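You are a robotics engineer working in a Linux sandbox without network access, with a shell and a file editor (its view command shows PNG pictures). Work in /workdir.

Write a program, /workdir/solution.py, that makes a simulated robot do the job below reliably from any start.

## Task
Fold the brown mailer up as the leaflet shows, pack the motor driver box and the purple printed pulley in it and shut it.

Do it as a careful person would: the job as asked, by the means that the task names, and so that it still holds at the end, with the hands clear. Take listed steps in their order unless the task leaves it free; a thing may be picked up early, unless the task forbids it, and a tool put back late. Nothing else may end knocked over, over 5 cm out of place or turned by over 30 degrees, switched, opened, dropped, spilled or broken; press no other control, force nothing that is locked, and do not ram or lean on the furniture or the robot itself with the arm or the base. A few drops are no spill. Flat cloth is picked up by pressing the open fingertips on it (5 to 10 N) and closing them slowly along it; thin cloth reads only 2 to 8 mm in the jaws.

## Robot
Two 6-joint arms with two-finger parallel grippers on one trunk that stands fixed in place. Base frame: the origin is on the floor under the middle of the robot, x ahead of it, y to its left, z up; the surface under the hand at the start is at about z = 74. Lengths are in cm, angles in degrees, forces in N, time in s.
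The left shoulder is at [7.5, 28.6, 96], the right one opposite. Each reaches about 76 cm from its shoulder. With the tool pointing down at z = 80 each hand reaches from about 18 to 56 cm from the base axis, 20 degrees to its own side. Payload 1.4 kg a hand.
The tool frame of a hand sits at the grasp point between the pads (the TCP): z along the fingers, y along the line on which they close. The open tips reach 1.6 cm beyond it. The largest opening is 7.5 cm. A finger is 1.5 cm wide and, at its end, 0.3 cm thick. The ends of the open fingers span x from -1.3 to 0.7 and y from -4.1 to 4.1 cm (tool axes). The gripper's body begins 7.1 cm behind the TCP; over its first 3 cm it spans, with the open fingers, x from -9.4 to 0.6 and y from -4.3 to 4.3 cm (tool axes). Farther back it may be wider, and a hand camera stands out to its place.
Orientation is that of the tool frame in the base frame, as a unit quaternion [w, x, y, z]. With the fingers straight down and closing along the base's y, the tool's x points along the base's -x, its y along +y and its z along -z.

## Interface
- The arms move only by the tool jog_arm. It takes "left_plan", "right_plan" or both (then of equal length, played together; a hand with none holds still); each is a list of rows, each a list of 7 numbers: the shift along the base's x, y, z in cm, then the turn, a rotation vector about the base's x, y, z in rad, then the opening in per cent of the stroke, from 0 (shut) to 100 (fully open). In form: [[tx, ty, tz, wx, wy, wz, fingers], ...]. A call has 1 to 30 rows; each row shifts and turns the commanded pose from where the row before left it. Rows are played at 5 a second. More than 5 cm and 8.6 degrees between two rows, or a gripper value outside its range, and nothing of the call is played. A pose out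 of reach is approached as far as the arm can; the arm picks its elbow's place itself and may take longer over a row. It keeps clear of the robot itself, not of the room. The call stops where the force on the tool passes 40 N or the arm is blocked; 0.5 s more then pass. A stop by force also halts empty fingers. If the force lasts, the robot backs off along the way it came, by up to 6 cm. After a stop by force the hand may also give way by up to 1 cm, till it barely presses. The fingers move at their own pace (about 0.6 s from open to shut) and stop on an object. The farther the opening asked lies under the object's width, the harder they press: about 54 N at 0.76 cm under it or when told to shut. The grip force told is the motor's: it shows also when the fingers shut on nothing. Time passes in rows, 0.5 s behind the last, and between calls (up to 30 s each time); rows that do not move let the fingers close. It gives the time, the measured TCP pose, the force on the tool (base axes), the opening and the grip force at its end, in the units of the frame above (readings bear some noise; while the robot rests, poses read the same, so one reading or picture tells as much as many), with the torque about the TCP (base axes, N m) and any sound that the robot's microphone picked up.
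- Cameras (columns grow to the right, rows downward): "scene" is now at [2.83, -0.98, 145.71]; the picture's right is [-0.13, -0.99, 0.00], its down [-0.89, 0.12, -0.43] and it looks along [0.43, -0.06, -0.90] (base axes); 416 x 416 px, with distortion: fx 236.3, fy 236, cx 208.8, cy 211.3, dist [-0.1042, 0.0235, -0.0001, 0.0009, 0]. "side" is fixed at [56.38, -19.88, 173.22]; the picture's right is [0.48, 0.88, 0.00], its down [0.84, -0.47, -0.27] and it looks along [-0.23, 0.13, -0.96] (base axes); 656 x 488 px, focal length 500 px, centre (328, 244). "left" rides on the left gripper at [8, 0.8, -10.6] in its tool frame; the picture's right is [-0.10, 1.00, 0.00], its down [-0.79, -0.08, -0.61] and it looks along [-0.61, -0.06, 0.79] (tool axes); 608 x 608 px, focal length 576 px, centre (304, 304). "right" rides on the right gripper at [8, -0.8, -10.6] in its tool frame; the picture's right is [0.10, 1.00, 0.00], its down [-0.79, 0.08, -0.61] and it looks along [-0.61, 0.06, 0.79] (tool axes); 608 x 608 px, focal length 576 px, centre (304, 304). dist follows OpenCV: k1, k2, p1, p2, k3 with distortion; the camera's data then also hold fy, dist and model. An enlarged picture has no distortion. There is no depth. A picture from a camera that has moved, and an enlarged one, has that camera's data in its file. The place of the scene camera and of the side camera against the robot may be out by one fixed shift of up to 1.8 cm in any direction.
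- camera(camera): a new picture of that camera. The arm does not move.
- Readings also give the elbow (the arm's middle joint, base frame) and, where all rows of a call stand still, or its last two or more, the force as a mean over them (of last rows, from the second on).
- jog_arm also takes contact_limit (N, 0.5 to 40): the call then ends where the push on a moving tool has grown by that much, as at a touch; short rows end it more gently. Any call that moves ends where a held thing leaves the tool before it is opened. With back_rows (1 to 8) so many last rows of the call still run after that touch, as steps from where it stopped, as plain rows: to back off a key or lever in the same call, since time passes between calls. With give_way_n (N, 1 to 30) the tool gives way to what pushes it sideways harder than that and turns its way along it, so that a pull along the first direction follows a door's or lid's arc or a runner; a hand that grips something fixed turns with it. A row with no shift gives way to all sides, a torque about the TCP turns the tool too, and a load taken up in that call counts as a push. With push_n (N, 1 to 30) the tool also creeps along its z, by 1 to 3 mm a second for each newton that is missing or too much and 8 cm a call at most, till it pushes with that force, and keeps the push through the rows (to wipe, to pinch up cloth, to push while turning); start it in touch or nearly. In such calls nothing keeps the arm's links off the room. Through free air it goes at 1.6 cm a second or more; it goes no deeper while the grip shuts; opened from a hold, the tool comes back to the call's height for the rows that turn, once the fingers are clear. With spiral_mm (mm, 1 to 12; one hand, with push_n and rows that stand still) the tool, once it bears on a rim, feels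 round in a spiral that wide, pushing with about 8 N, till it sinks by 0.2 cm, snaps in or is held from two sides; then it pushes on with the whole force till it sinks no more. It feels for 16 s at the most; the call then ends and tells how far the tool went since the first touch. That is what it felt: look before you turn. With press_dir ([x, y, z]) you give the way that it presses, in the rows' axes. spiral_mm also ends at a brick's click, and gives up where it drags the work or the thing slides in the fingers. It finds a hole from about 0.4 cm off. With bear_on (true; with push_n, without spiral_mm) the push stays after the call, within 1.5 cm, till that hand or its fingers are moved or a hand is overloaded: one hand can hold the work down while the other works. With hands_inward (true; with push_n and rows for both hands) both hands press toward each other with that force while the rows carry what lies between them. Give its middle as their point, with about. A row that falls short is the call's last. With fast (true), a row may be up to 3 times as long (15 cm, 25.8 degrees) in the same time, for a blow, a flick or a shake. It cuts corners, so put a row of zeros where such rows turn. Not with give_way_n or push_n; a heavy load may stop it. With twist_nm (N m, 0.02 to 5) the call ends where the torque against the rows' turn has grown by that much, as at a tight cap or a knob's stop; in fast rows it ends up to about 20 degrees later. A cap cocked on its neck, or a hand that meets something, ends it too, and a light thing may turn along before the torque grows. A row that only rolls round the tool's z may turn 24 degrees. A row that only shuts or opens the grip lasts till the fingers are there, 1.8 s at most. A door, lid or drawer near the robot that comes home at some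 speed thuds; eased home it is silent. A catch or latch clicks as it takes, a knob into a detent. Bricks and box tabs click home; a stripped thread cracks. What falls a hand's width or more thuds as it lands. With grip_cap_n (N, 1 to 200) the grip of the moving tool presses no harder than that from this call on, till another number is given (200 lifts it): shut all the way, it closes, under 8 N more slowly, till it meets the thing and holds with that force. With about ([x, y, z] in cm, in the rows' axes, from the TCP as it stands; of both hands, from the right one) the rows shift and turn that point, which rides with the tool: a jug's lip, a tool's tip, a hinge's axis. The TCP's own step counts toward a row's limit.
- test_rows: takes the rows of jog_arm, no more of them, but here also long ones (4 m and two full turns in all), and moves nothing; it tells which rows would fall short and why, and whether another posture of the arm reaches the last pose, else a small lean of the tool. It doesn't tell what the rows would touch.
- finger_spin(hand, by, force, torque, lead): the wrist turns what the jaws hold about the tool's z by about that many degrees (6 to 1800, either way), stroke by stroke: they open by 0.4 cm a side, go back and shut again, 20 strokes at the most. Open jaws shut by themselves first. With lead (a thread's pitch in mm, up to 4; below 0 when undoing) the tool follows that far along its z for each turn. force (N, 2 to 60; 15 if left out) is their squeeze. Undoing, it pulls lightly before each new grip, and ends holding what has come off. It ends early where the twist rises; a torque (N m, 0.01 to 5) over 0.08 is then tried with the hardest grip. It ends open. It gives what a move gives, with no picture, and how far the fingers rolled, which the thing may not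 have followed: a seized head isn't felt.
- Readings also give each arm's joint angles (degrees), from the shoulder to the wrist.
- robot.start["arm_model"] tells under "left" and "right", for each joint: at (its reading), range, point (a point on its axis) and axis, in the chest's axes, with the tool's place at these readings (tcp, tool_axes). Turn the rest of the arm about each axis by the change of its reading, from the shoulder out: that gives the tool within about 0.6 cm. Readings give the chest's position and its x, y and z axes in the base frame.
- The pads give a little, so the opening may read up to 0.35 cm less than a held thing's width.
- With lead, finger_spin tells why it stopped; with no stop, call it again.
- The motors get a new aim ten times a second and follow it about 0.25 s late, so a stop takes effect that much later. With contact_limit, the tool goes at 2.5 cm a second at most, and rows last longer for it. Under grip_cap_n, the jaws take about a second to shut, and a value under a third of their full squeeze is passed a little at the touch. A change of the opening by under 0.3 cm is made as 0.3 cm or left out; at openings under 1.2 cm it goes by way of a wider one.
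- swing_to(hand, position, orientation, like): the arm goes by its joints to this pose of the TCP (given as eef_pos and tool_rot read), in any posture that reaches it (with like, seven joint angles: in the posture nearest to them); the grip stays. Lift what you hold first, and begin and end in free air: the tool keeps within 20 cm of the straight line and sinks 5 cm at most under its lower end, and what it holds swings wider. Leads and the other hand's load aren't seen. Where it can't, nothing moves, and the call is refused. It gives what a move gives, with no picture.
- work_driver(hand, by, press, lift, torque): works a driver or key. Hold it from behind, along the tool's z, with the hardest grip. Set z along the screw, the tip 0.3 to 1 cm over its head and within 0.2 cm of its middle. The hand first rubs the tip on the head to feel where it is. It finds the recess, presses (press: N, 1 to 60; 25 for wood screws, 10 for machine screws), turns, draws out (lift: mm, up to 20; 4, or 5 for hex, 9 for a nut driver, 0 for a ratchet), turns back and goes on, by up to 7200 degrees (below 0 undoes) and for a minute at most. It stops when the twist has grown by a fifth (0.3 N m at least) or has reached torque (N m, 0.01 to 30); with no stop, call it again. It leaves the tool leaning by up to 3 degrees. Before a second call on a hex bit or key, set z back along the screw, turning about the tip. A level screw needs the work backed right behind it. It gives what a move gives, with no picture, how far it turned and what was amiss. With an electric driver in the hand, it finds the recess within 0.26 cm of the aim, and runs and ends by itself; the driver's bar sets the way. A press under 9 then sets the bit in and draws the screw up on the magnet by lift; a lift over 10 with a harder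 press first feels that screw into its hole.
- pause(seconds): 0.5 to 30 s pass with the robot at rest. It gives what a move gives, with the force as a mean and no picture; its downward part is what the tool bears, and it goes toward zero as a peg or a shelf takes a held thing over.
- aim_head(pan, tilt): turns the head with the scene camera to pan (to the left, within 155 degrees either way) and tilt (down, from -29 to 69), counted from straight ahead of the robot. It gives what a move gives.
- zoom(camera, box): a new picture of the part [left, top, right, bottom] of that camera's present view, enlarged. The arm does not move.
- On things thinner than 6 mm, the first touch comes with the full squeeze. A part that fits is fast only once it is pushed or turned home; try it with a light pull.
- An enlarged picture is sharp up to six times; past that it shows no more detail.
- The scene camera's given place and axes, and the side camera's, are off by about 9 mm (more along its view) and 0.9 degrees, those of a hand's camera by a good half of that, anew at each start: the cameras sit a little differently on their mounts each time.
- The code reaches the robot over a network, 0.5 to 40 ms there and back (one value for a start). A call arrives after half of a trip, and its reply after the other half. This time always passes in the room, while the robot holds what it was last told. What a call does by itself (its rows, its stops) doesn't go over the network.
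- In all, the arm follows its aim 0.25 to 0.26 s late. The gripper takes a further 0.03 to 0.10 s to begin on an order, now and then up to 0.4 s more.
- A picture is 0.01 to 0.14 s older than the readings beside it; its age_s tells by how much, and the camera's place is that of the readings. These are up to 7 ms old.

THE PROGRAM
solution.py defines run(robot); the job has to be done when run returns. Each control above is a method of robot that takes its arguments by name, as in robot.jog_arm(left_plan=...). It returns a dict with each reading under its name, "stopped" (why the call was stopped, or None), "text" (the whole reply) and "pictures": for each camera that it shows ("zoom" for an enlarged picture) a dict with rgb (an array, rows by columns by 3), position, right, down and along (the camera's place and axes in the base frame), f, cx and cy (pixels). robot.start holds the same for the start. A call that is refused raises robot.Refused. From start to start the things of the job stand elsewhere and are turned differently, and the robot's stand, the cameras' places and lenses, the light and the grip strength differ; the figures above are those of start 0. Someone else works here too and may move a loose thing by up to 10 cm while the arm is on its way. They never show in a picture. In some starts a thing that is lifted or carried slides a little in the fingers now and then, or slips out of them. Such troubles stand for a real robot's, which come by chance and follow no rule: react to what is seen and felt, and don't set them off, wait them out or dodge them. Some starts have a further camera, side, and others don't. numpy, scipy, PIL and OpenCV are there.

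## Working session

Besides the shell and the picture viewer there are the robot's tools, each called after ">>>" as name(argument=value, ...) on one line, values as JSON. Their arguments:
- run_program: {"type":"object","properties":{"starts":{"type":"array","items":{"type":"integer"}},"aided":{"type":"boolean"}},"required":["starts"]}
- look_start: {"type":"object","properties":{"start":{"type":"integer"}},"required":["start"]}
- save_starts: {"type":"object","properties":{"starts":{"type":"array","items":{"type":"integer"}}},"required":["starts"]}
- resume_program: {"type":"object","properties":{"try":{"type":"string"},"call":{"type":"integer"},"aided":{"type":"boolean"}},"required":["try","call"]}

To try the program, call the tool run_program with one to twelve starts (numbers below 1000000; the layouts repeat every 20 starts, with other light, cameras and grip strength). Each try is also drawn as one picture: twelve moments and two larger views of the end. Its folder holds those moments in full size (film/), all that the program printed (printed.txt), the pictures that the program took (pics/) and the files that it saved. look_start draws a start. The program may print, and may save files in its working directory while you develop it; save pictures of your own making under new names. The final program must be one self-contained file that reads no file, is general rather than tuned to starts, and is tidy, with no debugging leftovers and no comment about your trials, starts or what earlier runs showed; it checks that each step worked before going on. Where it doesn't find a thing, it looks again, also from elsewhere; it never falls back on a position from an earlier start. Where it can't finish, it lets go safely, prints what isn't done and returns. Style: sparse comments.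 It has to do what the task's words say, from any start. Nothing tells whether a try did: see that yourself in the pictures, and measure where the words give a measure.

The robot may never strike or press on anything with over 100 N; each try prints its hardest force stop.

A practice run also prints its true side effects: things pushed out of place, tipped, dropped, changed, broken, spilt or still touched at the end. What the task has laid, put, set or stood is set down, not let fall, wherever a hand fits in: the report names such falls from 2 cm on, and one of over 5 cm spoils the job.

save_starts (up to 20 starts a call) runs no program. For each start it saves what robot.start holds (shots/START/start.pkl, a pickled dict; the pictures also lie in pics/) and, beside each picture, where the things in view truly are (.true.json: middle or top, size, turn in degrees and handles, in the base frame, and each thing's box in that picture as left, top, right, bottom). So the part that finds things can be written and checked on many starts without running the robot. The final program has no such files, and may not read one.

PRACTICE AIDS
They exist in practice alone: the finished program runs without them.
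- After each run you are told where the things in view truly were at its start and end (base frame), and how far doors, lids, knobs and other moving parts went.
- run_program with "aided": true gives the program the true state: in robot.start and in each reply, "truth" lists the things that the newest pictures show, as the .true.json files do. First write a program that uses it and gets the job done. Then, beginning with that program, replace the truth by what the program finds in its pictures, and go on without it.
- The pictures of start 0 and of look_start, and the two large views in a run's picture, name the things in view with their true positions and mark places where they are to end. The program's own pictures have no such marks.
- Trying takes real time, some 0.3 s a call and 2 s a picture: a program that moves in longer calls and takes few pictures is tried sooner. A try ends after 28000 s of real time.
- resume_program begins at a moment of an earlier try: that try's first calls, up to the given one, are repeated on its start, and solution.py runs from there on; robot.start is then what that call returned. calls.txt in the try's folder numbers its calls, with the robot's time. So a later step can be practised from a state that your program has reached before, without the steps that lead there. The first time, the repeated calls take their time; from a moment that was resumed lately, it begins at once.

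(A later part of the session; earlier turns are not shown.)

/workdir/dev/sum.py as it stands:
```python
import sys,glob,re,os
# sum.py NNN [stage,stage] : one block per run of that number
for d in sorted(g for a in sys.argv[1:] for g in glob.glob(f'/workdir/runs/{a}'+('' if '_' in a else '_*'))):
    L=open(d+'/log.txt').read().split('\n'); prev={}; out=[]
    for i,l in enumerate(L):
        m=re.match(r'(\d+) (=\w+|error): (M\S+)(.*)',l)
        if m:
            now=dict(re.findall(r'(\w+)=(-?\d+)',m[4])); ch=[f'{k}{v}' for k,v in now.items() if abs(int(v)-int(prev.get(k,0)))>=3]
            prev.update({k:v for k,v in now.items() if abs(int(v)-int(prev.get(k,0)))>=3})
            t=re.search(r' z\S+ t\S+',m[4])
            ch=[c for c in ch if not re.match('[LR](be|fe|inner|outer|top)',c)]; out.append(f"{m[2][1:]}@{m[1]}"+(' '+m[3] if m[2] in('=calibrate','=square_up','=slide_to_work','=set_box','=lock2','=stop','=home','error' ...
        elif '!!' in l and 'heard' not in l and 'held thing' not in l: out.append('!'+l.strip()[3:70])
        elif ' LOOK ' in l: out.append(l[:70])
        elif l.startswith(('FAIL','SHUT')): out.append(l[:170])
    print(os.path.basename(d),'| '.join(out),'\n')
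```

>>> run_program(starts=[0,8,10,15,16,17,19], aided=true)

```text
start 0: the program ran to its end; ended at 394 s after 267 calls; force stops 0; side effects: post box front is still touched; picture: runs/085_start0/film.png
truly, at the start (base frame, cm): brown mailer middle [30.0, -4.5, 74.1], turned -104.0 degrees; motor driver box middle [47.5, 23.6, 74.9], turned 25.0 degrees; brown mailer inside top [30.4, -4.6, 74.3], turned -104.0 degrees; purple printed pulley middle [46.8, -41.5, 74.8], turned -176.0 degrees; brown mailer right back ear middle [35.2, -17.5, 74.1], turned to 0.0 degrees (shut 90.0, open 0.0); brown mailer right lid wing middle [43.6, -18.6, 74.1], turned to 0.0 degrees (shut 90.0, open 0.0); brown mailer right inner wall middle [25.4, -22.7, 74.1], turned to 0.0 degrees (shut 90.0, open 0.0); brown mailer right wall top middle [26.2, -19.6, 74.1], turned to 0.0 degrees (shut 90.0, open 0.0); brown mailer right outer wall middle [27.0, -16.4, 74.1], turned to -0.0 degrees (shut 90.0, open 0.0); brown mailer left front ear middle [24.8, 8.5, 74.1], turned to -0.0 degrees (shut 90.0, open 0.0); brown mailer left outer wall middle [33.0, 7.4, 74.1], turned to -0.0 degrees (shut 90.0, open 0.0); brown mailer left wall top middle [33.8, 10.6, 74.1], turned to 0.0 degrees (shut 90.0, open 0.0); brown mailer front wall middle [21.9, -2.5, 74.1], turned to 0.0 degrees (shut 90.0, open 0.0); brown mailer left inner wall middle [34.6, 13.8, 74.1], turned to 0.0 degrees (shut 90.0, open 0.0); brown mailer left back ear middle [40.7, 4.5, 74.1], turned to 0.0 degrees (shut 90.0, open 0.0); brown mailer lid middle [46.1, -8.5, 74.1], turned to -0.0 degrees (shut 90.0, open 0.0)
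truly, at the end (base frame, cm): brown mailer middle [37.5, -7.7, 74.2], turned -90.0 degrees; motor driver box middle [47.5, 23.6, 74.9], turned 25.0 degrees; brown mailer inside top [37.9, -7.7, 74.3], turned -90.0 degrees; purple printed pulley middle [46.8, -41.5, 74.8], turned -176.0 degrees; brown mailer right inner wall middle [37.5, -17.9, 80.4], turned to 70.9 degrees (shut 90.0, open 0.0); brown mailer left front ear middle [32.0, 3.7, 77.0], turned to 1.3 degrees (shut 90.0, open 0.0); brown mailer front wall middle [32.0, -7.7, 77.1], turned to 87.3 degrees (shut 90.0, open 0.0); brown mailer right wall top middle [37.5, -20.7, 79.2], turned to 38.0 degrees (shut 90.0, open 0.0); brown mailer right front ear middle [34.3, -16.9, 77.1], turned to 84.5 degrees (shut 90.0, open 0.0); brown mailer right lid wing middle [43.2, -18.0, 85.3], turned to -0.7 degrees (shut 90.0, open 0.0); brown mailer right outer wall middle [37.5, -18.9, 76.5], turned to 51.9 degrees (shut 90.0, open 0.0); brown mailer left outer wall middle [37.5, 4.6, 74.2], turned to 0.7 degrees (shut 90.0, open 0.0); brown mailer right back ear middle [40.9, -17.0, 77.2], turned to 81.9 degrees (shut 90.0, open 0.0); brown mailer left wall top middle [37.5, 7.9, 74.2], turned to 1.2 degrees (shut 90.0, open 0.0); brown mailer lid middle [43.2, -7.7, 85.2], turned to 11.5 degrees (shut 90.0, open 0.0); brown mailer left back ear middle [43.8, 3.6, 76.9], turned to -15.5 degrees (shut 90.0, open 0.0)
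truly, parts that move: brown mailer right back ear turns from 90 (shut) to 0 (open) degrees: 0 at the start, -50.7 to 159.3 on the way, 81.9 at the end; brown mailer right lid wing turns from 90 (shut) to 0 (open) degrees: 0 at the start, -18.7 to 48.3 on the way, -0.7 at the end; brown mailer right inner wall turns from 90 (shut) to 0 (open) degrees: 0 at the start, 0 to 119.3 on the way, 70.9 at the end; brown mailer right wall top turns from 90 (shut) to 0 (open) degrees: 0 at the start, 0 to 74.6 on the way, 38 at the end; brown mailer right outer wall turns from 90 (shut) to 0 (open) degrees: -0 at the start, -0.1 to 90.4 on the way, 51.9 at the end; brown mailer left front ear turns from 90 (shut) to 0 (open) degrees: -0 at the start, -0 to 1.5 on the way, 1.3 at the end; brown mailer left outer wall turns from 90 (shut) to 0 (open) degrees: -0 at the start, -0 to 2.9 on the way, 0.7 at the end; brown mailer left wall top turns from 90 (shut) to 0 (open) degrees: 0 at the start, -0.2 to 4.3 on the way, 1.2 at the end

start 8: the program ran to its end; ended at 569 s after 407 calls; force stops 0; side effects: none; picture: runs/085_start8/film.png
truly, at the start (base frame, cm): brown mailer middle [32.0, 5.8, 74.1], turned -90.0 degrees; motor driver box middle [43.2, 34.7, 74.9], turned -47.0 degrees; brown mailer inside top [32.4, 5.8, 74.3], turned -90.0 degrees; purple printed pulley middle [44.1, -18.9, 74.8], turned 173.0 degrees; brown mailer right front ear middle [23.7, -5.5, 74.1], turned to -0.0 degrees (shut 90.0, open 0.0); brown mailer right outer wall middle [31.9, -6.5, 74.1], turned to -0.0 degrees (shut 90.0, open 0.0); brown mailer right wall top middle [31.9, -9.8, 74.1], turned to 0.0 degrees (shut 90.0, open 0.0); brown mailer right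 inner wall middle [31.9, -13.0, 74.1], turned to 0.0 degrees (shut 90.0, open 0.0); brown mailer front wall middle [23.7, 5.9, 74.1], turned to 0.0 degrees (shut 90.0, open 0.0); brown mailer right back ear middle [40.1, -5.6, 74.1], turned to 0.0 degrees (shut 90.0, open 0.0); brown mailer back wall middle [40.4, 5.7, 74.1], turned to -0.0 degrees (shut 90.0, open 0.0); brown mailer right lid wing middle [48.5, -4.7, 74.1], turned to 0.0 degrees (shut 90.0, open 0.0); brown mailer left front ear middle [23.9, 17.2, 74.1], turned to -0.0 degrees (shut 90.0, open 0.0); brown mailer left outer wall middle [32.1, 18.1, 74.1], turned to -0.0 degrees (shut 90.0, open 0.0); brown mailer lid middle [48.6, 5.7, 74.1], turned to -0.0 degrees (shut 90.0, open 0.0); brown mailer left back ear middle [40.3, 17.1, 74.1], turned to 0.0 degrees (shut 90.0, open 0.0)
truly, at the end (base frame, cm): brown mailer middle [32.9, 2.0, 74.1], turned -89.0 degrees; motor driver box middle [33.9, 6.0, 75.2], turned 3.0 degrees; brown mailer inside top [33.3, 2.0, 74.3], turned -89.0 degrees; teal t-shirt middle [56.9, -37.0, 77.5], its own corners (two of the hem, then the upper outer ends) [[48.8, -36.6, 74.2], [56.4, -34.7, 74.1], [58.5, -46.9, 74.1], [50.8, -29.7, 74.3]], the middle of its top edge [66.1, -42.3, 74.2], 17% lying open; brown mailer left wall top middle [32.7, 11.0, 80.1], turned to 78.0 degrees (shut 90.0, open 0.0); brown mailer left front ear middle [29.6, 11.0, 77.0], turned to 89.5 degrees (shut 90.0, open 0.0); brown mailer right wall top middle [33.0, -7.0, 80.1], turned to 80.4 degrees (shut 90.0, open 0.0); brown mailer left outer wall middle [32.7, 11.4, 77.1], turned to 89.7 degrees (shut 90.0, open 0.0); brown mailer left inner wall middle [32.7, 10.7, 77.3],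 turned to 101.1 degrees (shut 90.0, open 0.0); brown mailer left lid wing middle [32.8, 10.3, 77.7], turned to 89.0 degrees (shut 90.0, open 0.0); brown mailer right front ear middle [30.0, -7.1, 77.0], turned to 89.5 degrees (shut 90.0, open 0.0); brown mailer right outer wall middle [33.1, -7.3, 77.1], turned to 89.6 degrees (shut 90.0, open 0.0); brown mailer left back ear middle [35.6, 11.1, 76.9], turned to 89.5 degrees (shut 90.0, open 0.0); brown mailer right inner wall middle [33.0, -6.6, 77.3], turned to 98.8 degrees (shut 90.0, open 0.0); brown mailer right lid wing middle [33.1, -6.2, 77.7], turned to 89.0 degrees (shut 90.0, open 0.0); napkin middle [54.6, 58.8, 76.2], its own corners [[44.9, 60.8, 75.0], [49.1, 50.5, 74.1], [51.6, 51.9, 74.1], [65.3, 68.3, 74.1]], 23% lying open
truly, parts that move: brown mailer right front ear turns from 90 (shut) to 0 (open) degrees: -0 at the start, -0 to 164.6 on the way, 89.5 at the end; brown mailer right outer wall turns from 90 (shut) to 0 (open) degrees: -0 at the start, -0 to 90.5 on the way, 89.6 at the end; brown mailer right wall top turns from 90 (shut) to 0 (open) degrees: 0 at the start, -0.1 to 99.5 on the way, 80.4 at the end; brown mailer right inner wall turns from 90 (shut) to 0 (open) degrees: 0 at the start, 0 to 111.2 on the way, 98.8 at the end; brown mailer front wall turns from 90 (shut) to 0 (open) degrees: 0 at the start, 0 to 90.5 on the way, 89.2 at the end; brown mailer right back ear turns from 90 (shut) to 0 (open) degrees: 0 at the start, -67.2 to 158.4 on the way, 89.5 at the end; brown mailer back wall turns from 90 (shut) to 0 (open) degrees: -0 at the start, -0 to 161.2 on the way, 91.2 at the end; brown mailer right lid wing turns from 90 (shut) to 0 (open) degrees: 0 at the start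, -1.1 to 165.4 on the way, 89 at the end

start 10: the program ran to its end; ended at 540 s after 379 calls; force stops 0; side effects: post box back is still touched; post box flap is still touched; picture: runs/085_start10/film.png
truly, at the start (base frame, cm): brown mailer middle [23.6, -8.5, 74.1], turned -93.0 degrees; motor driver box middle [36.0, 23.1, 74.9], turned -75.0 degrees; brown mailer inside top [24.0, -8.5, 74.3], turned -93.0 degrees; purple printed pulley middle [39.0, -37.5, 74.8], turned -175.0 degrees; brown mailer left outer wall middle [24.1, 3.8, 74.1], turned to -0.0 degrees (shut 90.0, open 0.0); brown mailer left wall top middle [24.3, 7.1, 74.1], turned to 0.0 degrees (shut 90.0, open 0.0); brown mailer left back ear middle [32.3, 2.5, 74.1], turned to 0.0 degrees (shut 90.0, open 0.0); brown mailer right back ear middle [31.3, -20.2, 74.1], turned to 0.0 degrees (shut 90.0, open 0.0); brown mailer left inner wall middle [24.4, 10.3, 74.1], turned to 0.0 degrees (shut 90.0, open 0.0); brown mailer right lid wing middle [39.7, -19.6, 74.1], turned to 0.0 degrees (shut 90.0, open 0.0); brown mailer right inner wall middle [22.7, -27.2, 74.1], turned to 0.0 degrees (shut 90.0, open 0.0); brown mailer right wall top middle [22.9, -24.0, 74.1], turned to 0.0 degrees (shut 90.0, open 0.0); brown mailer left front ear middle [15.9, 3.3, 74.1], turned to -0.0 degrees (shut 90.0, open 0.0); brown mailer right outer wall middle [23.0, -20.7, 74.1], turned to -0.0 degrees (shut 90.0, open 0.0); brown mailer left lid wing middle [40.6, 1.1, 74.1], turned to 0.0 degrees (shut 90.0, open 0.0); brown mailer back wall middle [31.9, -8.8, 74.1], turned to -0.0 degrees (shut 90.0, open 0.0)
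truly, at the end (base frame, cm): brown mailer middle [33.8, -0.7, 74.1], turned -93.0 degrees; motor driver box middle [34.4, 3.4, 75.2], turned 0.0 degrees; brown mailer inside top [34.2, -0.7, 74.3], turned -93.0 degrees; purple printed pulley middle [34.0, -4.1, 75.1], turned -161.0 degrees; brown mailer back wall middle [39.1, -1.0, 77.1], turned to 90.5 degrees (shut 90.0, open 0.0); brown mailer tuck flap middle [35.5, -0.8, 90.8], turned to 75.9 degrees (shut 90.0, open 0.0); brown mailer left lid wing middle [36.9, 7.4, 85.1], turned to 86.9 degrees (shut 90.0, open 0.0); brown mailer lid middle [38.6, -1.0, 85.3], turned to 5.2 degrees (shut 90.0, open 0.0); brown mailer left back ear middle [37.3, 8.1, 76.9], turned to 89.5 degrees (shut 90.0, open 0.0); brown mailer right back ear middle [36.2, -9.9, 76.9], turned to 89.5 degrees (shut 90.0, open 0.0); brown mailer left inner wall middle [34.3, 7.9, 77.3], turned to 98.6 degrees (shut 90.0, open 0.0); brown mailer left wall top middle [34.3, 8.3, 80.1], turned to 80.6 degrees (shut 90.0, open 0.0); brown mailer right inner wall middle [33.3, -9.3, 77.3], turned to 99.6 degrees (shut 90.0, open 0.0); brown mailer left outer wall middle [34.3, 8.6, 77.1], turned to 89.6 degrees (shut 90.0, open 0.0); brown mailer right outer wall middle [33.2, -10.1, 77.1], turned to 89.6 degrees (shut 90.0, open 0.0); brown mailer right wall top middle [33.2, -9.7, 80.1], turned to 79.5 degrees (shut 90.0, open 0.0)
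truly, parts that move: brown mailer left outer wall turns from 90 (shut) to 0 (open) degrees: -0 at the start, -0 to 90.4 on the way, 89.6 at the end; brown mailer left wall top turns from 90 (shut) to 0 (open) degrees: 0 at the start, -0.1 to 99.6 on the way, 80.6 at the end; brown mailer left back ear turns from 90 (shut) to 0 (open) degrees: 0 at the start, -55.1 to 157.3 on the way, 89.5 at the end; brown mailer right back ear turns from 90 (shut) to 0 (open) degrees: 0 at the start, -55.1 to 155.6 on the way, 89.5 at the end; brown mailer left inner wall turns from 90 (shut) to 0 (open) degrees: 0 at the start, 0 to 110.8 on the way, 98.6 at the end; brown mailer right lid wing turns from 90 (shut) to 0 (open) degrees: 0 at the start, -19 to 163.7 on the way, 86.2 at the end; brown mailer right inner wall turns from 90 (shut) to 0 (open) degrees: 0 at the start, 0 to 111.3 on the way, 99.6 at the end; brown mailer right wall top turns from 90 (shut) to 0 (open) degrees: 0 at the start, 0 to 97.2 on the way, 79.5 at the end

start 15: the program ran to its end; ended at 552 s after 395 calls; force stops 0; side effects: none; picture: runs/085_start15/film.png
truly, at the start (base frame, cm): brown mailer middle [39.2, -10.5, 74.1], turned -90.0 degrees; motor driver box middle [55.6, 24.6, 74.9], turned -13.0 degrees; brown mailer inside top [39.6, -10.5, 74.3], turned -90.0 degrees; purple printed pulley middle [57.1, -39.5, 74.8], turned 163.0 degrees; brown mailer right inner wall middle [39.2, -29.3, 74.1], turned to 0.0 degrees (shut 90.0, open 0.0); brown mailer right wall top middle [39.2, -26.0, 74.1], turned to 0.0 degrees (shut 90.0, open 0.0); brown mailer right front ear middle [31.0, -21.8, 74.1], turned to -0.0 degrees (shut 90.0, open 0.0); brown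 mailer right outer wall middle [39.2, -22.8, 74.1], turned to -0.0 degrees (shut 90.0, open 0.0); napkin middle [64.6, 38.8, 76.2], its own corners [[54.9, 40.8, 75.0], [59.1, 30.5, 74.1], [61.6, 31.9, 74.1], [75.3, 48.3, 74.1]], 23% lying open; teal t-shirt middle [66.9, -57.0, 77.5], its own corners (two of the hem, then the upper outer ends) [[58.8, -56.6, 74.2], [66.4, -54.8, 74.1], [68.5, -66.9, 74.1], [60.8, -49.7, 74.3]], the middle of its top edge [76.1, -62.3, 74.2], 17% lying open; brown mailer left inner wall middle [39.2, 8.4, 74.1], turned to 0.0 degrees (shut 90.0, open 0.0); brown mailer right back ear middle [47.4, -21.8, 74.1], turned to 0.0 degrees (shut 90.0, open 0.0)
truly, at the end (base frame, cm): brown mailer middle [35.3, 0.0, 74.1], turned -88.0 degrees; motor driver box middle [36.4, 3.6, 75.2], turned 1.0 degrees; brown mailer inside top [35.7, 0.0, 74.3], turned -88.0 degrees; purple printed pulley middle [35.7, -3.3, 75.1], turned -179.0 degrees; brown mailer right wall top middle [35.6, -9.0, 80.1], turned to 79.9 degrees (shut 90.0, open 0.0); brown mailer left wall top middle [35.1, 9.0, 80.1], turned to 80.5 degrees (shut 90.0, open 0.0); brown mailer right front ear middle [32.5, -9.1, 77.0], turned to 89.5 degrees (shut 90.0, open 0.0); brown mailer left front ear middle [32.0, 8.9, 77.0], turned to 89.5 degrees (shut 90.0, open 0.0); brown mailer left outer wall middle [35.1, 9.4, 77.1], turned to 89.6 degrees (shut 90.0, open 0.0); brown mailer right outer wall middle [35.6, -9.3, 77.1], turned to 89.6 degrees (shut 90.0, open 0.0); brown mailer right inner wall middle [35.6, -8.6, 77.3], turned to 99.3 degrees (shut 90.0, open 0.0); brown mailer left inner wall middle [35.1, 8.7, 77.3], turned to 98.7 degrees (shut 90.0, open 0.0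); brown mailer right lid wing middle [35.6, -8.2, 77.7], turned to 89.0 degrees (shut 90.0, open 0.0); brown mailer left lid wing middle [35.2, 8.3, 77.7], turned to 89.0 degrees (shut 90.0, open 0.0); brown mailer left back ear middle [38.1, 9.1, 76.9], turned to 89.5 degrees (shut 90.0, open 0.0); brown mailer right back ear middle [38.6, -8.9, 76.9], turned to 89.5 degrees (shut 90.0, open 0.0)
truly, parts that move: brown mailer right inner wall turns from 90 (shut) to 0 (open) degrees: 0 at the start, 0 to 111.7 on the way, 99.3 at the end; brown mailer right wall top turns from 90 (shut) to 0 (open) degrees: 0 at the start, 0 to 94.5 on the way, 79.9 at the end; brown mailer right front ear turns from 90 (shut) to 0 (open) degrees: -0 at the start, -0 to 162.3 on the way, 89.5 at the end; brown mailer right outer wall turns from 90 (shut) to 0 (open) degrees: -0 at the start, -0 to 90.4 on the way, 89.6 at the end; brown mailer left inner wall turns from 90 (shut) to 0 (open) degrees: 0 at the start, 0 to 110.3 on the way, 98.7 at the end; brown mailer right back ear turns from 90 (shut) to 0 (open) degrees: 0 at the start, -48.5 to 156.1 on the way, 89.5 at the end; brown mailer front wall turns from 90 (shut) to 0 (open) degrees: 0 at the start, 0 to 90.1 on the way, 89.1 at the end; brown mailer right lid wing turns from 90 (shut) to 0 (open) degrees: 0 at the start, -25.1 to 164.5 on the way, 89 at the end

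start 16: the program ran to its end; ended at 600 s after 420 calls; force stops 0; side effects: none; picture: runs/085_start16/film.png
truly, at the start (base frame, cm): brown mailer middle [34.7, 5.8, 74.1], turned -69.0 degrees; motor driver box middle [45.6, 35.2, 74.9], turned 73.0 degrees; brown mailer inside top [35.0, 5.9, 74.3], turned -69.0 degrees; purple printed pulley middle [45.8, -22.9, 74.8], turned -166.0 degrees; brown mailer left back ear middle [38.3, 19.3, 74.1], turned to 0.0 degrees (shut 90.0, open 0.0); brown mailer left wall top middle [29.1, 20.3, 74.1], turned to 0.0 degrees (shut 90.0, open 0.0); brown mailer left lid wing middle [46.5, 21.3, 74.1], turned to 0.0 degrees (shut 90.0, open 0.0); brown mailer left outer wall middle [30.3, 17.3, 74.1], turned to -0.0 degrees (shut 90.0, open 0.0); brown mailer left inner wall middle [28.0, 23.4, 74.1], turned to 0.0 degrees (shut 90.0, open 0.0); brown mailer right front ear middle [31.0, -7.8, 74.1], turned to -0.0 degrees (shut 90.0, open 0.0); brown mailer back wall middle [42.5, 8.7, 74.1], turned to -0.0 degrees (shut 90.0, open 0.0); brown mailer front wall middle [26.9, 2.8, 74.1], turned to 0.0 degrees (shut 90.0, open 0.0); brown mailer lid middle [50.1, 11.7, 74.1], turned to -0.0 degrees (shut 90.0, open 0.0); brown mailer left front ear middle [22.9, 13.5, 74.1], turned to -0.0 degrees (shut 90.0, open 0.0); brown mailer right outer wall middle [39.0, -5.7, 74.1], turned to -0.0 degrees (shut 90.0, open 0.0); brown mailer right wall top middle [40.2, -8.8, 74.1], turned to 0.0 degrees (shut 90.0, open 0.0)
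truly, at the end (base frame, cm): brown mailer middle [33.0, 1.2, 74.1], turned -89.0 degrees; motor driver box middle [34.0, 4.7, 75.2], turned 0.0 degrees; brown mailer inside top [33.4, 1.2, 74.3], turned -89.0 degrees; purple printed pulley middle [33.2, -2.4, 75.1], turned 180.0 degrees; teal t-shirt middle [56.9, -42.0, 77.5], its own corners (two of the hem, then the upper outer ends) [[48.8, -41.6, 74.2], [56.4, -39.7, 74.1], [58.5, -51.9, 74.1], [50.8, -34.7, 74.3]], the middle of its top edge [66.1, -47.3, 74.2], 17% lying open; brown mailer left wall top middle [32.8, 10.2, 80.1], turned to 80.0 degrees (shut 90.0, open 0.0); brown mailer right wall top middle [33.1, -7.8, 80.1], turned to 80.3 degrees (shut 90.0, open 0.0); brown mailer left front ear middle [29.8, 10.2, 77.0], turned to 89.5 degrees (shut 90.0, open 0.0); brown mailer left outer wall middle [32.8, 10.6, 77.1], turned to 89.6 degrees (shut 90.0, open 0.0); brown mailer left inner wall middle [32.8, 9.8, 77.3], turned to 99.2 degrees (shut 90.0, open 0.0); brown mailer right front ear middle [30.0, -7.8, 77.0], turned to 89.5 degrees (shut 90.0, open 0.0); brown mailer right outer wall middle [33.1, -8.1, 77.1], turned to 89.6 degrees (shut 90.0, open 0.0); brown mailer left lid wing middle [33.0, 9.3, 77.7], turned to 92.9 degrees (shut 90.0, open 0.0); brown mailer left back ear middle [35.8, 10.2, 76.9], turned to 89.5 degrees (shut 90.0, open 0.0); brown mailer right inner wall middle [33.1, -7.4, 77.3], turned to 98.9 degrees (shut 90.0, open 0.0); napkin middle [54.6, 53.8, 76.2], its own corners [[44.9, 55.8, 75.0], [49.1, 45.5, 74.1], [51.6, 46.9, 74.1], [65.3, 63.3, 74.1]], 23% lying open
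truly, parts that move: brown mailer left back ear turns from 90 (shut) to 0 (open) degrees: 0 at the start, -60.3 to 156.9 on the way, 89.5 at the end; brown mailer left wall top turns from 90 (shut) to 0 (open) degrees: 0 at the start, 0 to 97.8 on the way, 80 at the end; brown mailer left lid wing turns from 90 (shut) to 0 (open) degrees: 0 at the start, -30.7 to 167.9 on the way, 92.9 at the end; brown mailer left outer wall turns from 90 (shut) to 0 (open) degrees: -0 at the start, -0.2 to 90.4 on the way, 89.6 at the end; brown mailer left inner wall turns from 90 (shut) to 0 (open) degrees: 0 at the start, 0 to 111.1 on the way, 99.2 at the end; brown mailer right front ear turns from 90 (shut) to 0 (open) degrees: -0 at the start, -0 to 163.9 on the way, 89.5 at the end; brown mailer back wall turns from 90 (shut) to 0 (open) degrees: -0 at the start, -0 to 158.9 on the way, 91 at the end; brown mailer front wall turns from 90 (shut) to 0 (open) degrees: 0 at the start, 0 to 90.1 on the way, 89.3 at the end

start 17: the program ran to its end; ended at 428 s after 285 calls; force stops 0; side effects: post box front is still touched; picture: runs/085_start17/film.png
truly, at the start (base frame, cm): brown mailer middle [30.2, -12.8, 74.1], turned -88.0 degrees; motor driver box middle [39.1, 21.2, 74.9], turned -29.0 degrees; brown mailer inside top [30.6, -12.8, 74.3], turned -88.0 degrees; purple printed pulley middle [46.4, -39.6, 74.8], turned 173.0 degrees; brown mailer left inner wall middle [29.6, 6.0, 74.1], turned to 0.0 degrees (shut 90.0, open 0.0); brown mailer left wall top middle [29.7, 2.8, 74.1], turned to 0.0 degrees (shut 90.0, open 0.0); brown mailer left outer wall middle [29.8, -0.5, 74.1], turned to -0.0 degrees (shut 90.0, open 0.0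); brown mailer left front ear middle [21.6, -1.7, 74.1], turned to -0.0 degrees (shut 90.0, open 0.0); brown mailer left back ear middle [38.0, -1.1, 74.1], turned to 0.0 degrees (shut 90.0, open 0.0); brown mailer front wall middle [21.9, -13.1, 74.1], turned to 0.0 degrees (shut 90.0, open 0.0); brown mailer left lid wing middle [46.4, -1.8, 74.1], turned to 0.0 degrees (shut 90.0, open 0.0); brown mailer back wall middle [38.6, -12.5, 74.1], turned to -0.0 degrees (shut 90.0, open 0.0); brown mailer right inner wall middle [30.9, -31.6, 74.1], turned to 0.0 degrees (shut 90.0, open 0.0); brown mailer lid middle [46.7, -12.2, 74.1], turned to -0.0 degrees (shut 90.0, open 0.0); brown mailer right wall top middle [30.7, -28.4, 74.1], turned to 0.0 degrees (shut 90.0, open 0.0); brown mailer right front ear middle [22.4, -24.4, 74.1], turned to -0.0 degrees (shut 90.0, open 0.0)
truly, at the end (base frame, cm): brown mailer middle [39.2, -9.1, 74.2], turned -90.0 degrees; motor driver box middle [39.1, 21.2, 74.9], turned -29.0 degrees; brown mailer inside top [39.6, -9.1, 74.3], turned -90.0 degrees; purple printed pulley middle [46.4, -39.6, 74.8], turned 173.0 degrees; brown mailer right inner wall middle [39.1, -19.2, 80.2], turned to 71.2 degrees (shut 90.0, open 0.0); brown mailer left front ear middle [33.8, 2.3, 77.0], turned to 1.2 degrees (shut 90.0, open 0.0); brown mailer right wall top middle [39.1, -22.0, 79.1], turned to 41.7 degrees (shut 90.0, open 0.0); brown mailer front wall middle [33.7, -9.0, 77.1], turned to 88.2 degrees (shut 90.0, open 0.0); brown mailer right front ear middle [36.0, -18.2, 77.0], turned to 85.4 degrees (shut 90.0, open 0.0); brown mailer right outer wall middle [39.1, -20.2, 76.5], turned to 51.7 degrees (shut 90.0, open 0.0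); brown mailer right lid wing middle [46.1, -19.5, 85.2], turned to -0.4 degrees (shut 90.0, open 0.0); brown mailer right back ear middle [42.6, -18.5, 77.3], turned to 80.1 degrees (shut 90.0, open 0.0); brown mailer left outer wall middle [39.3, 3.2, 74.2], turned to 0.6 degrees (shut 90.0, open 0.0); brown mailer left wall top middle [39.3, 6.5, 74.2], turned to 0.0 degrees (shut 90.0, open 0.0); brown mailer lid middle [46.2, -9.1, 85.2], turned to 0.6 degrees (shut 90.0, open 0.0); brown mailer left back ear middle [45.8, 2.1, 76.8], turned to -17.3 degrees (shut 90.0, open 0.0)
truly, parts that move: brown mailer left inner wall turns from 90 (shut) to 0 (open) degrees: 0 at the start, -0.1 to 1.5 on the way, 0 at the end; brown mailer left wall top turns from 90 (shut) to 0 (open) degrees: 0 at the start, -0.1 to 1.8 on the way, 0 at the end; brown mailer left outer wall turns from 90 (shut) to 0 (open) degrees: -0 at the start, -0 to 3.1 on the way, 0.6 at the end; brown mailer left front ear turns from 90 (shut) to 0 (open) degrees: -0 at the start, -0 to 2.5 on the way, 1.2 at the end; brown mailer left back ear turns from 90 (shut) to 0 (open) degrees: 0 at the start, -41.1 to 0.1 on the way, -17.3 at the end; brown mailer front wall turns from 90 (shut) to 0 (open) degrees: 0 at the start, 0 to 91.7 on the way, 88.2 at the end; brown mailer left lid wing turns from 90 (shut) to 0 (open) degrees: 0 at the start, 0 to 0.1 on the way, 0.1 at the end; brown mailer back wall turns from 90 (shut) to 0 (open) degrees: -0 at the start, -0 to 157.5 on the way, 81.6 at the end

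start 19: the program ran to its end; ended at 586 s after 417 calls; force stops 0; side effects: none; picture: runs/085_start19/film.png
truly, at the start (base frame, cm): brown mailer middle [33.7, -4.8, 74.1], turned -75.0 degrees; motor driver box middle [44.7, 31.3, 74.9], turned 139.0 degrees; brown mailer inside top [34.1, -4.7, 74.3], turned -75.0 degrees; purple printed pulley middle [50.4, -27.6, 74.8], turned 144.0 degrees; brown mailer left inner wall middle [28.9, 13.4, 74.1], turned to 0.0 degrees (shut 90.0, open 0.0); brown mailer left wall top middle [29.7, 10.3, 74.1], turned to 0.0 degrees (shut 90.0, open 0.0); brown mailer left back ear middle [38.8, 8.3, 74.1], turned to 0.0 degrees (shut 90.0, open 0.0); brown mailer left outer wall middle [30.6, 7.1, 74.1], turned to -0.0 degrees (shut 90.0, open 0.0); brown mailer left lid wing middle [47.1, 9.5, 74.1], turned to 0.0 degrees (shut 90.0, open 0.0); brown mailer left front ear middle [22.9, 4.2, 74.1], turned to -0.0 degrees (shut 90.0, open 0.0); brown mailer back wall middle [41.8, -2.6, 74.1], turned to -0.0 degrees (shut 90.0, open 0.0); brown mailer lid middle [49.7, -0.6, 74.1], turned to -0.0 degrees (shut 90.0, open 0.0); brown mailer front wall middle [25.6, -6.9, 74.1], turned to 0.0 degrees (shut 90.0, open 0.0); brown mailer tuck flap middle [57.3, 1.4, 74.1], turned to -0.0 degrees (shut 90.0, open 0.0); brown mailer right back ear middle [44.5, -13.7, 74.1], turned to 0.0 degrees (shut 90.0, open 0.0); brown mailer right lid wing middle [52.4, -10.6, 74.1], turned to 0.0 degrees (shut 90.0, open 0.0)
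truly, at the end (base frame, cm): brown mailer middle [34.6, 2.0, 74.1], turned -89.0 degrees; motor driver box middle [35.7, 5.6, 75.2], turned -179.0 degrees; brown mailer inside top [35.0, 2.0, 74.3], turned -89.0 degrees; purple printed pulley middle [35.3, -1.7, 75.1], turned 145.0 degrees; brown mailer left wall top middle [34.4, 11.0, 80.1], turned to 79.6 degrees (shut 90.0, open 0.0); brown mailer left front ear middle [31.4, 10.9, 77.0], turned to 89.5 degrees (shut 90.0, open 0.0); brown mailer left outer wall middle [34.4, 11.3, 77.1], turned to 89.6 degrees (shut 90.0, open 0.0); brown mailer left inner wall middle [34.4, 10.6, 77.3], turned to 99.6 degrees (shut 90.0, open 0.0); brown mailer right wall top middle [34.7, -7.1, 80.1], turned to 80.1 degrees (shut 90.0, open 0.0); brown mailer left lid wing middle [34.5, 10.1, 77.7], turned to 90.9 degrees (shut 90.0, open 0.0); brown mailer left back ear middle [37.4, 11.0, 76.9], turned to 89.5 degrees (shut 90.0, open 0.0); brown mailer right front ear middle [31.6, -7.1, 77.0], turned to 89.5 degrees (shut 90.0, open 0.0); brown mailer right outer wall middle [34.7, -7.4, 77.1], turned to 89.6 degrees (shut 90.0, open 0.0); brown mailer right inner wall middle [34.7, -6.7, 77.3], turned to 99.1 degrees (shut 90.0, open 0.0); brown mailer right lid wing middle [34.7, -6.3, 77.7], turned to 89.0 degrees (shut 90.0, open 0.0); brown mailer right back ear middle [37.6, -7.0, 76.9], turned to 89.5 degrees (shut 90.0, open 0.0)
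truly, parts that move: brown mailer left inner wall turns from 90 (shut) to 0 (open) degrees: 0 at the start, 0 to 111 on the way, 99.6 at the end; brown mailer left wall top turns from 90 (shut) to 0 (open) degrees: 0 at the start, 0 to 91.2 on the way, 79.6 at the end; brown mailer left back ear turns from 90 (shut) to 0 (open) degrees: 0 at the start, -55 to 154 on the way, 89.5 at the end; brown mailer left outer wall turns from 90 (shut) to 0 (open) degrees: -0 at the start, -0.4 to 90.4 on the way, 89.6 at the end; brown mailer left lid wing turns from 90 (shut) to 0 (open) degrees: 0 at the start, -20.7 to 168.9 on the way, 90.9 at the end; brown mailer left front ear turns from 90 (shut) to 0 (open) degrees: -0 at the start, -0 to 164 on the way, 89.5 at the end; brown mailer back wall turns from 90 (shut) to 0 (open) degrees: -0 at the start, -0 to 157.2 on the way, 91.2 at the end; brown mailer lid turns from 90 (shut) to 0 (open) degrees: -0 at the start, -1.9 to 91.3 on the way, 91.2 at the end
```

```bash
cd /workdir/dev; python3 sum.py 085
```

```text
085_start0 calibrate@55 M30.0,-4.5,-14| choose_lane@62| square_up@75 M29.4,-7.4,-4| take_wing@96 Rwing48| slide_to_work@106 M34.5,-6.4,-2 back28 lid5 Rwing24| raise_back@126 back92 lid14| raise_front@146 back83 front87| set_box@150 M37.3,-7.3,0| ears1@168 back80| nudge1@173 back90| raise1@183 back87| FAIL lock110 lock_side160 Failed("the right side wall's tabs did not lock") 

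085_start10 !21 ["left OOR: row 2 (row 2: the arm would meet the robot's body; s| !36 ["right OOR: row 2 (row 2: the arm would meet the robot's body; | !44 ["right OOR: row 1 (row 1: the arm would meet the robot's body; | calibrate@57 M23.6,-8.5,-3| choose_lane@64| square_up@77 M25.6,-7.3,-2| take_wing@100 Rwing47| slide_to_work@110 M33.4,-6.7,-1 back27 Rwing23| raise_back@130 back91| raise_front@148 back84 front88| set_box@152 M36.6,-7.2,-3| ears1@170 back81| nudge1@175 back91| raise1@185 back84| lock1@208| change_hands@219 back88| ears2@237| raise2@247| lock2@269 M38.7,-7.8,-2| pack1@299| pack2@323| wing1@346 Lwing87| wing2@369 Rwing86| stop@375 M33.8,-0.5,-2 back91| !379 ['left OOR: row 15 (row 15: joint 4 at its end (1 is at the sho| FAIL tuck21 bend_tuck108 crease_tuck100 Failed('an arm was stopped: out of reach') 

085_start15 calibrate@49 M39.2,-10.5,0| choose_lane@56| square_up@69 M32.5,-8.2,1| take_wing@91 Rwing48| slide_to_work@101 M35.7,-6.6,-3 back30 Rwing34| raise_back@121 back90| raise_front@139 back84 front88| set_box@143 M37.5,-7.8,-1| ears1@161 back79| nudge1@166 back90| raise1@176 back84| lock1@200 back88| change_hands@211| ears2@229| raise2@239| lock2@251 M39.5,-8.0,0| pack1@281| pack2@305| wing1@328 Lwing88| wing2@351 Rwing88| stop@357 M35.2,0.2,1| tuck@366 tuck38| close@390 back91 lid91 tuck88| SHUT True| home@395 M35.3,0.0,2 

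085_start16 calibrate@55 M34.7,5.8,21| choose_lane@62| square_up@87 M29.5,5.6,6| take_wing@108 Lwing48| slide_to_work@118 M33.2,5.0,3 back28 Lwing40| raise_back@138 back92| raise_front@156 back83 front87| set_box@160 M35.8,6.2,3| ears1@178 back79| nudge1@183 back92| raise1@193 back85| lock1@205 back88| change_hands@216| ears2@234| raise2@244| lock2@259 M37.2,6.5,1| pack1@300| pack2@324| wing1@347 front90 Rwing88| wing2@375 Lwing93| stop@381 M32.9,0.9,2| tuck@390 tuck38| close@415 back91 lid91 tuck88| SHUT True| home@420 M33.0,1.2,1 

085_start17 !29 ['left OOR: row 2 (row 2: joint 4 at its end (1 is at the should| !55 ['right OOR: row 2 (row 2: joint 4 at its end (1 is at the shoul| calibrate@57 M30.2,-12.8,2| choose_lane@64| square_up@77 M30.4,-8.6,1| take_wing@98 Rwing47| slide_to_work@108 M36.7,-6.0,-6 back29 Rwing23| 123 LOOK raise_back d0.2 y-0 q0.80 wide Lbear-29/-1 Rbear-29/0| raise_back@145 back91| raise_front@163 back84 front87| set_box@167 M36.8,-6.2,0 front91| ears1@185 back77| nudge1@190 back92| raise1@200 back82| FAIL lock110 lock_side160 Failed("the right side wall's tabs did not lock") 

085_start19 calibrate@55 M33.7,-4.8,15| choose_lane@62| square_up@75 M30.3,-0.3,7| take_wing@96 Lwing48| slide_to_work@106 M33.9,0.5,4 back28 Lwing26| raise_back@126 back91| raise_front@144 back83 front88| set_box@148 M36.7,1.3,2| ears1@166 back79| nudge1@171 back91| raise1@181 back83| lock1@204| change_hands@215 back88| ears2@233| raise2@243| lock2@258 M38.0,1.7,1| pack1@304| pack2@328| wing1@351 Rwing87| wing2@374 Lwing91| stop@380 M34.3,1.3,2| tuck@389 tuck38| close@412 back91 lid91 tuck88| SHUT True| home@417 M34.6,2.0,1 

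085_start8 calibrate@53 M32.0,5.8,0| choose_lane@60| square_up@73 M29.3,6.8,1| take_wing@94 Lwing48| slide_to_work@104 M33.4,5.9,6 back30 Lwing24| raise_back@124 back92| raise_front@142 back86 front88| set_box@146 M35.7,6.9,3| ears1@164 back80| nudge1@169 back92| raise1@179 back84| lock1@202| change_hands@213 back88| ears2@231| raise2@241| lock2@263 M37.0,8.4,3| pack1@293| pack2@317| wing1@340 Rwing88| wing2@363 Lwing88| stop@369 M32.7,1.6,2| tuck@378 tuck37| close@402 back91 lid91 tuck88| SHUT True| home@407 M32.9,2.0,1 
```

```bash
cd /workdir; cat dev/roll.sh; dev/roll.sh 085_start0 | head -60
```

```text
#!/bin/bash
for d in "$@"; do echo $d; grep -hE 'roll_s|seat_s|knead|click|held thing|=raise[12]|FAIL' /workdir/runs/$d/log.txt | sed -E 's/^[0-9]+ (roll_|seat_|knead)[s_]([0-9]+): ?(M\S+ )?/\1\2 /; s/roll_//; s/[LR](be|fe)=\S+ //g; s/\| [lr] [^,]*,([^ ]*) e\S+ r\S+ F(\S+) (w\S+).*/(\1 \3)/; s/ *!! [0-9]+ .*held thing.*/SNAP/; s/ *!! [0-9]+ .*heard: ?([a-z, ]*).*/<\1>/; s/[LR](inner|outer|top)=/\1/g; s/^[0-9]+ =raise.*(back=[0-9]+)\?? (front=[0-9]+).*/== \1 \2/; s/inner/i/g; s/outer/o/g; s/top/t/g' | tr '\n' ';' | sed 's/;==/\n==/g' | cut -c1-${W:-1100}; echo; done
085_start0
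== back=87 front=89;117 back=81 i12 o90 t52 (-8.4,7.1 w5.8);118 i80 t65 (-7.8,3.8 w3.1);119 t75 (-8.1,2.5 w3.7);121 i89 (-8.5,2.6 w2.9);122 i116 t64 (-9.1,2.8 w1.4);SNAP;123 t61 (-8.8,2.5 w1.3);knead129 i109 (-8.6,2.4 w1.8);knead130 i117 (-8.8,2.4 w0.9);knead131 t64 (-8.8,1.6 w1.0);knead129 i111 t60 (-8.6,1.8 w1.8);knead130 i118 (-8.9,1.9 w0.9);knead131 (-8.9,1.7 w0.9);knead132 i104 t57 (-8.7,1.5 w4.0);knead133 i69 o52 t38 (-8.8,8.7 w4.0);114 (-14.7,5.2 w7.5);115 i72 o76 (-7.5,5.2 w5.8);118 i95 o87 t50 (-7.8,3.1 w4.0);119 i103 t56 (-8.2,2.0 w3.8);121 i108 o89 (-8.6,2.0 w3.0);122 i119 t61 (-9.0,2.2 w1.5);SNAP;123 (-9.0,1.9 w1.2);knead129 i110 (-8.6,2.0 w1.8);knead130 i118 (-8.8,2.0 w0.9);knead131 (-8.9,1.9 w0.9);knead129 i111 (-8.6,1.7 w1.8);knead130 i118 (-8.9,1.8 w0.9);knead131 (-8.9,1.7 w0.9);knead132 i105 t57 (-8.9,1.3 w4.0);knead133 i70 o52 t38 (-9.0,8.6 w4.0);114 (-14.4,5.4 w7.5);115 i72 o77 (-7.5,5.1 w5.8);118 i95 o87 t51 (-7.8,3.1 w3.9);119 i103 t56 (-8.2,2.1 w3.8);121 i108 (-8.7,2.1 w3.1);122 i119 o90 t60 (-9.2,2.2 w1.5);SNAP;123 (-9.0,2.0 w1.2);knead129 i111 (-8.6,2.0 w1.8);
```

```bash
cd /workdir; dev/roll.sh 085_start17 085_start19 085_start8 085_start16 | cut -c1-900; grep -A14 'CK raise1' runs/085_start0/log.txt | cut -c1-230
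```

```text
085_start17
== back=82 front=91;117 i14 o90 t61 (-7.0,6.7 w5.8);118 i56 t75 (-7.4,4.0 w4.0);119 i72 t79 (-8.1,3.0 w3.7);121 i79 (-8.4,3.6 w2.9);SNAP;122 i111 t69 (-8.9,3.7 w1.4);SNAP;123 i115 t65 (-8.7,3.0 w1.1);knead129 i105 (-8.3,2.6 w1.8);knead130 i117 (-8.7,2.5 w1.0);knead131 (-8.7,1.5 w1.1);knead129 i108 (-8.3,1.8 w1.8);knead130 i115 (-8.7,1.8 w1.1);knead131 (-8.7,1.5 w1.1);knead132 i93 t56 (-7.3,1.3 w4.0);knead133 i68 o52 t42 (-7.1,8.8 w3.7);114 (-14.2,5.2 w7.5);115 o78 (-7.4,5.2 w5.8);118 i90 o87 t56 (-7.7,3.0 w4.0);119 i98 t61 (-8.2,2.0 w3.9);121 i104 (-8.5,2.1 w3.1);122 i119 o90 (-9.1,2.2 w1.5);SNAP;123 i115 t64 (-8.9,1.8 w1.2);knead129 i109 (-8.5,2.0 w1.6);knead130 i114 (-8.8,1.9 w0.9);knead131 (-8.9,1.8 w0.9);knead129 i107 (-8.5,1.8 w1.8);knead130 i115 (-8.8,1.9 w0.9);knead131 (-8.8,1.7 w0.9);knead132 i99 t59 (-8.5,1.2 w4.0);knead133 i70 o52 t42 (-8.5,8.8 w4.0);114 (-14.5,5.3 w7.5);115 o7

085_start19
== back=83 front=89;117 i12 o90 t70 (7.0,6.0 w5.8);118 i46 t90 (7.3,3.6 w3.8);119 i61 (7.8,2.5 w3.8);121 i73 (8.2,2.6 w2.9);122 i104 t76 (8.9,2.8 w1.4);SNAP;123 i108 t70 (8.7,2.5 w1.3);knead129 i98 t72 (8.4,2.1 w1.8);knead130 i111 t69 (8.7,2.2 w1.0);knead131 i105 t75 (8.8,1.9 w1.0);knead129 (8.5,1.7 w1.8);knead130 (8.8,1.9 w1.0);knead131 (8.8,1.7 w1.0);knead132 i103 (9.1,1.1 w4.0);knead133 (8.8,8.8 w4.0);seat_140 (8.8,9.0 w3.0);seat_141 (8.7,6.5 w3.0);seat_143 i100 t79 (8.9,6.1 w3.0);<click, click>;seat_143 (9.0,6.0 w3.0);seat_146 (8.8,8.7 w3.0)
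== back=89 front=89;117 i12 o90 t72 (-7.2,6.0 w5.8);118 i34 t99 (-7.3,3.7 w4.0);119 i55 (-8.0,2.6 w3.8);121 i66 t94 (-8.3,2.7 w3.0);122 i112 t68 (-8.8,3.1 w1.3);SNAP;123 i102 t78 (-9.0,2.6 w1.1);knead129 i100 (-9.2,1.9 w1.8);<click, click>;knead130 t80 (-8.9,2.0 w1.0);knead131 (-8.9,1.5 w1.0);knead132 (-9.7,1.1 w4.0);knead133 (-9.8,8.5 w4.0);SNAP;

085_start8
== back=84 front=90;117 i12 o90 t73 (7.2,5.8 w5.8);118 i44 t93 (7.4,3.7 w3.8);119 i60 (7.9,2.4 w3.8);121 i77 t86 (8.3,2.4 w2.9);SNAP;122 z0.2 t1 i119 t61 (8.9,3.0 w1.1);123 i109 t71 (9.0,2.3 w1.3);knead129 (9.1,1.7 w1.8);knead130 i111 t69 (8.8,1.8 w1.0);knead131 i106 t74 (8.9,1.3 w1.0);knead129 (9.1,1.5 w1.8);knead130 (8.8,1.6 w0.9);knead131 (8.8,1.5 w1.0);knead132 (9.3,1.1 w4.0);knead133 (9.5,8.7 w4.0);seat_140 (9.2,8.9 w3.1);seat_141 (9.2,6.5 w3.1);seat_143 i100 t79 (9.3,6.1 w3.1);<click, click>;seat_143 (9.2,6.1 w3.1);seat_146 (9.3,8.7 w3.1)
== back=88 front=88;117 i12 o90 t73 (-7.2,5.8 w5.8);118 i32 t100 (-7.3,3.8 w4.0);119 i42 (-7.8,3.4 w3.8);121 i54 (-8.1,3.6 w3.0);122 i109 t69 (-8.7,3.9 w1.3);SNAP;123 (-8.9,3.1 w1.3);knead129 (-8.6,2.2 w1.8);knead130 i111 (-8.8,2.2 w0.9);knead131 i107 t73 (-8.9,2.1 w0.9);knead129 i104 (-8.9,1.9 w1.8);knead130 t76 (-8.9,2.0 w0.9);knead131 (-8.9,1.9 w0.9);knead132 (-9.0,1.2 w4.0);knead133 i102 (-9.0,8.5 w4.0);seat_140 (-8.8,9.0 w3.1);seat_141 (-8.7,6.5 w3.1);<click, click>;seat_143 i99 t80 (-8.9,6.1 w3.1);seat_146 (-8.8,8.5 w3.1);

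085_start16
== back=85 front=88;117 i13 o90 t70 (7.2,6.0 w5.9);118 i36 t97 (7.5,3.6 w4.0);119 i57 (8.1,2.2 w3.9);121 i68 t92 (8.4,2.3 w3.1);122 i111 t69 (9.0,2.5 w1.4);SNAP;<click, click>;123 back=88 i100 t80 (8.9,2.1 w1.2);knead132 (8.8,1.5 w4.0);knead133 (8.8,8.8 w4.0)
== back=89 front=89;117 i12 o90 t74 (-7.2,5.9 w5.8);118 i33 t100 (-7.4,3.8 w4.0);119 i54 (-8.0,2.7 w3.6);121 i64 t95 (-8.2,2.9 w3.0);122 i111 t69 (-8.9,3.1 w1.3);SNAP;123 i101 t79 (-9.0,2.7 w1.1);knead129 (-9.2,1.7 w1.8);<click, click>;knead130 (-8.8,2.0 w1.0);knead131 (-8.9,1.6 w1.0);knead132 i99 (-9.5,1.1 w4.0);knead133 (-9.4,8.7 w4.0);SNAP;

CK raise1 call 183 clock 260 real 23
184 roll_s117: M37.6,-7.0,3 back=81 Rinner=12 Router=90 Rtop=52 | r 0.9,-8.4,7.1 e2.4,-0.9,1.4 r1,-4,-5 F-0,-7,5 w5.8 f-/Rinner*@0
185 roll_s118: M37.5,-7.0,2 Rbe=90 Rinner=80 Rtop=65 | r 0.4,-7.8,3.8 e1.6,0.3,0.9 r1,-3,-1 F2,-1,5 w3.1 f+/Rfear0.1@1 f+/Rbear0.3@0 f+/Router*@1 f+/Rtop*@2 f+/Rinner0.3@3 f-/Rinner0.2@0
186 roll_s119: M37.5,-7.1,2 Rtop=75 | r -0.0,-8.1,2.5 e1.3,0.5,0.7 r1,-3,-0 F-1,-1,2 w3.7 f+/Rfear0.2@3 f+/Router*@2 f+/Rtop*@3 f+/Rinner0.2@4 f-/Rinner0.2@0
187 roll_s121: M37.4,-7.2,1 Rinner=89 | r -0.1,-8.5,2.6 e1.0,0.3,-0.0 r1,-2,-1 F3,1,-2 w2.9 f+/Rfear0.3@3 f+/Router*@3 f+/Rtop*@3 f-/Rinner0.2@0
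188 roll_s122: Rinner=116 Rtop=64 | r -0.2,-9.1,2.8 e0.9,0.5,0.0 r2,-1,-1 F1,0,1 w1.4 f+/Rfear0.2@3 f+/Router*@2 f+/Rtop*@3 f+/Rinner0.3@4 f-/Rinner0.1@0
   !! 189 ['stopped in row 5 (right hand): the held thing left the tool; the commanded pose is now the measured one']
190 roll_s123: M37.4,-7.3,1 Rtop=61 | r -0.3,-8.8,2.5 e0.8,0.3,0.4 r-0,-2,-1 F2,2,1 w1.3 f+/Rfear0.1@3 f+/Router*@2 f+/Rtop*@3 f+/Rinner0.3@4 f-/Rinner0.2@0
191 knead_129: Rinner=109 | r -0.4,-8.6,2.4 e0.7,0.1,0.3 r-0,-1,-0 F3,2,0 w1.8 f+/Rfear0.2@3 f+/Router*@2 f+/Rtop*@4 f-/Rinner0.2@0
192 knead_130: Rinner=117 | r -0.4,-8.8,2.4 e0.6,0.3,0.3 r1,-2,-1 F-0,-2,1 w0.9 f+/Rfear*@2 f+/Router*@2 f+/Rtop*@4 f+/Rinner0.2@4 f-/Rinner0.2@0
193 knead_131: Rtop=64 | r -0.2,-8.8,1.6 e0.9,0.3,1.2 r1,-2,-1 F-3,-0,8 w1.0 f+/Rfear*@4 f+/Rbear0.2@2 f+/Router*@3 f+/Rtop*@4 f+/Rinner0.3@5 f-/Rinner0.2@0
194 knead_129: Rinner=111 Rtop=60 | r -0.9,-8.6,1.8 e0.2,0.0,-0.2 r0,-0,-0 F1,0,-2 w1.8 f+/Rfear0.2@3 f+/Router*@2 f+/Rtop*@4 f-/Rinner0.2@0
195 knead_130: M37.3,-7.3,0 Rinner=118 | r -0.7,-8.9,1.9 e0.1,0.2,-0.2 r1,-0,-1 F0,-1,0 w0.9 f+/Rfear*@4 f+/Router*@2 f+/Rtop*@4 f+/Rinner0.3@4 f-/Rinner0.1@0
196 knead_131: M37.4,-7.3,1 | r -1.0,-8.9,1.7 e0.1,0.2,1.4 r1,-0,-1 F-6,-4,15 w0.9 f+/Rfear*@4 f+/Router*@2 f+/Rtop*@4 f+/Rinner0.3@5 f-/Rtop0.3@3 f-/Rinner0.1@0
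197 knead_132: Rinner=104 Rtop=57 | r -0.9,-8.7,1.5 e0.2,0.2,-0.0 r0,-0,-0 F1,1,-1 w4.0 f-/Rinner0.1@0
```

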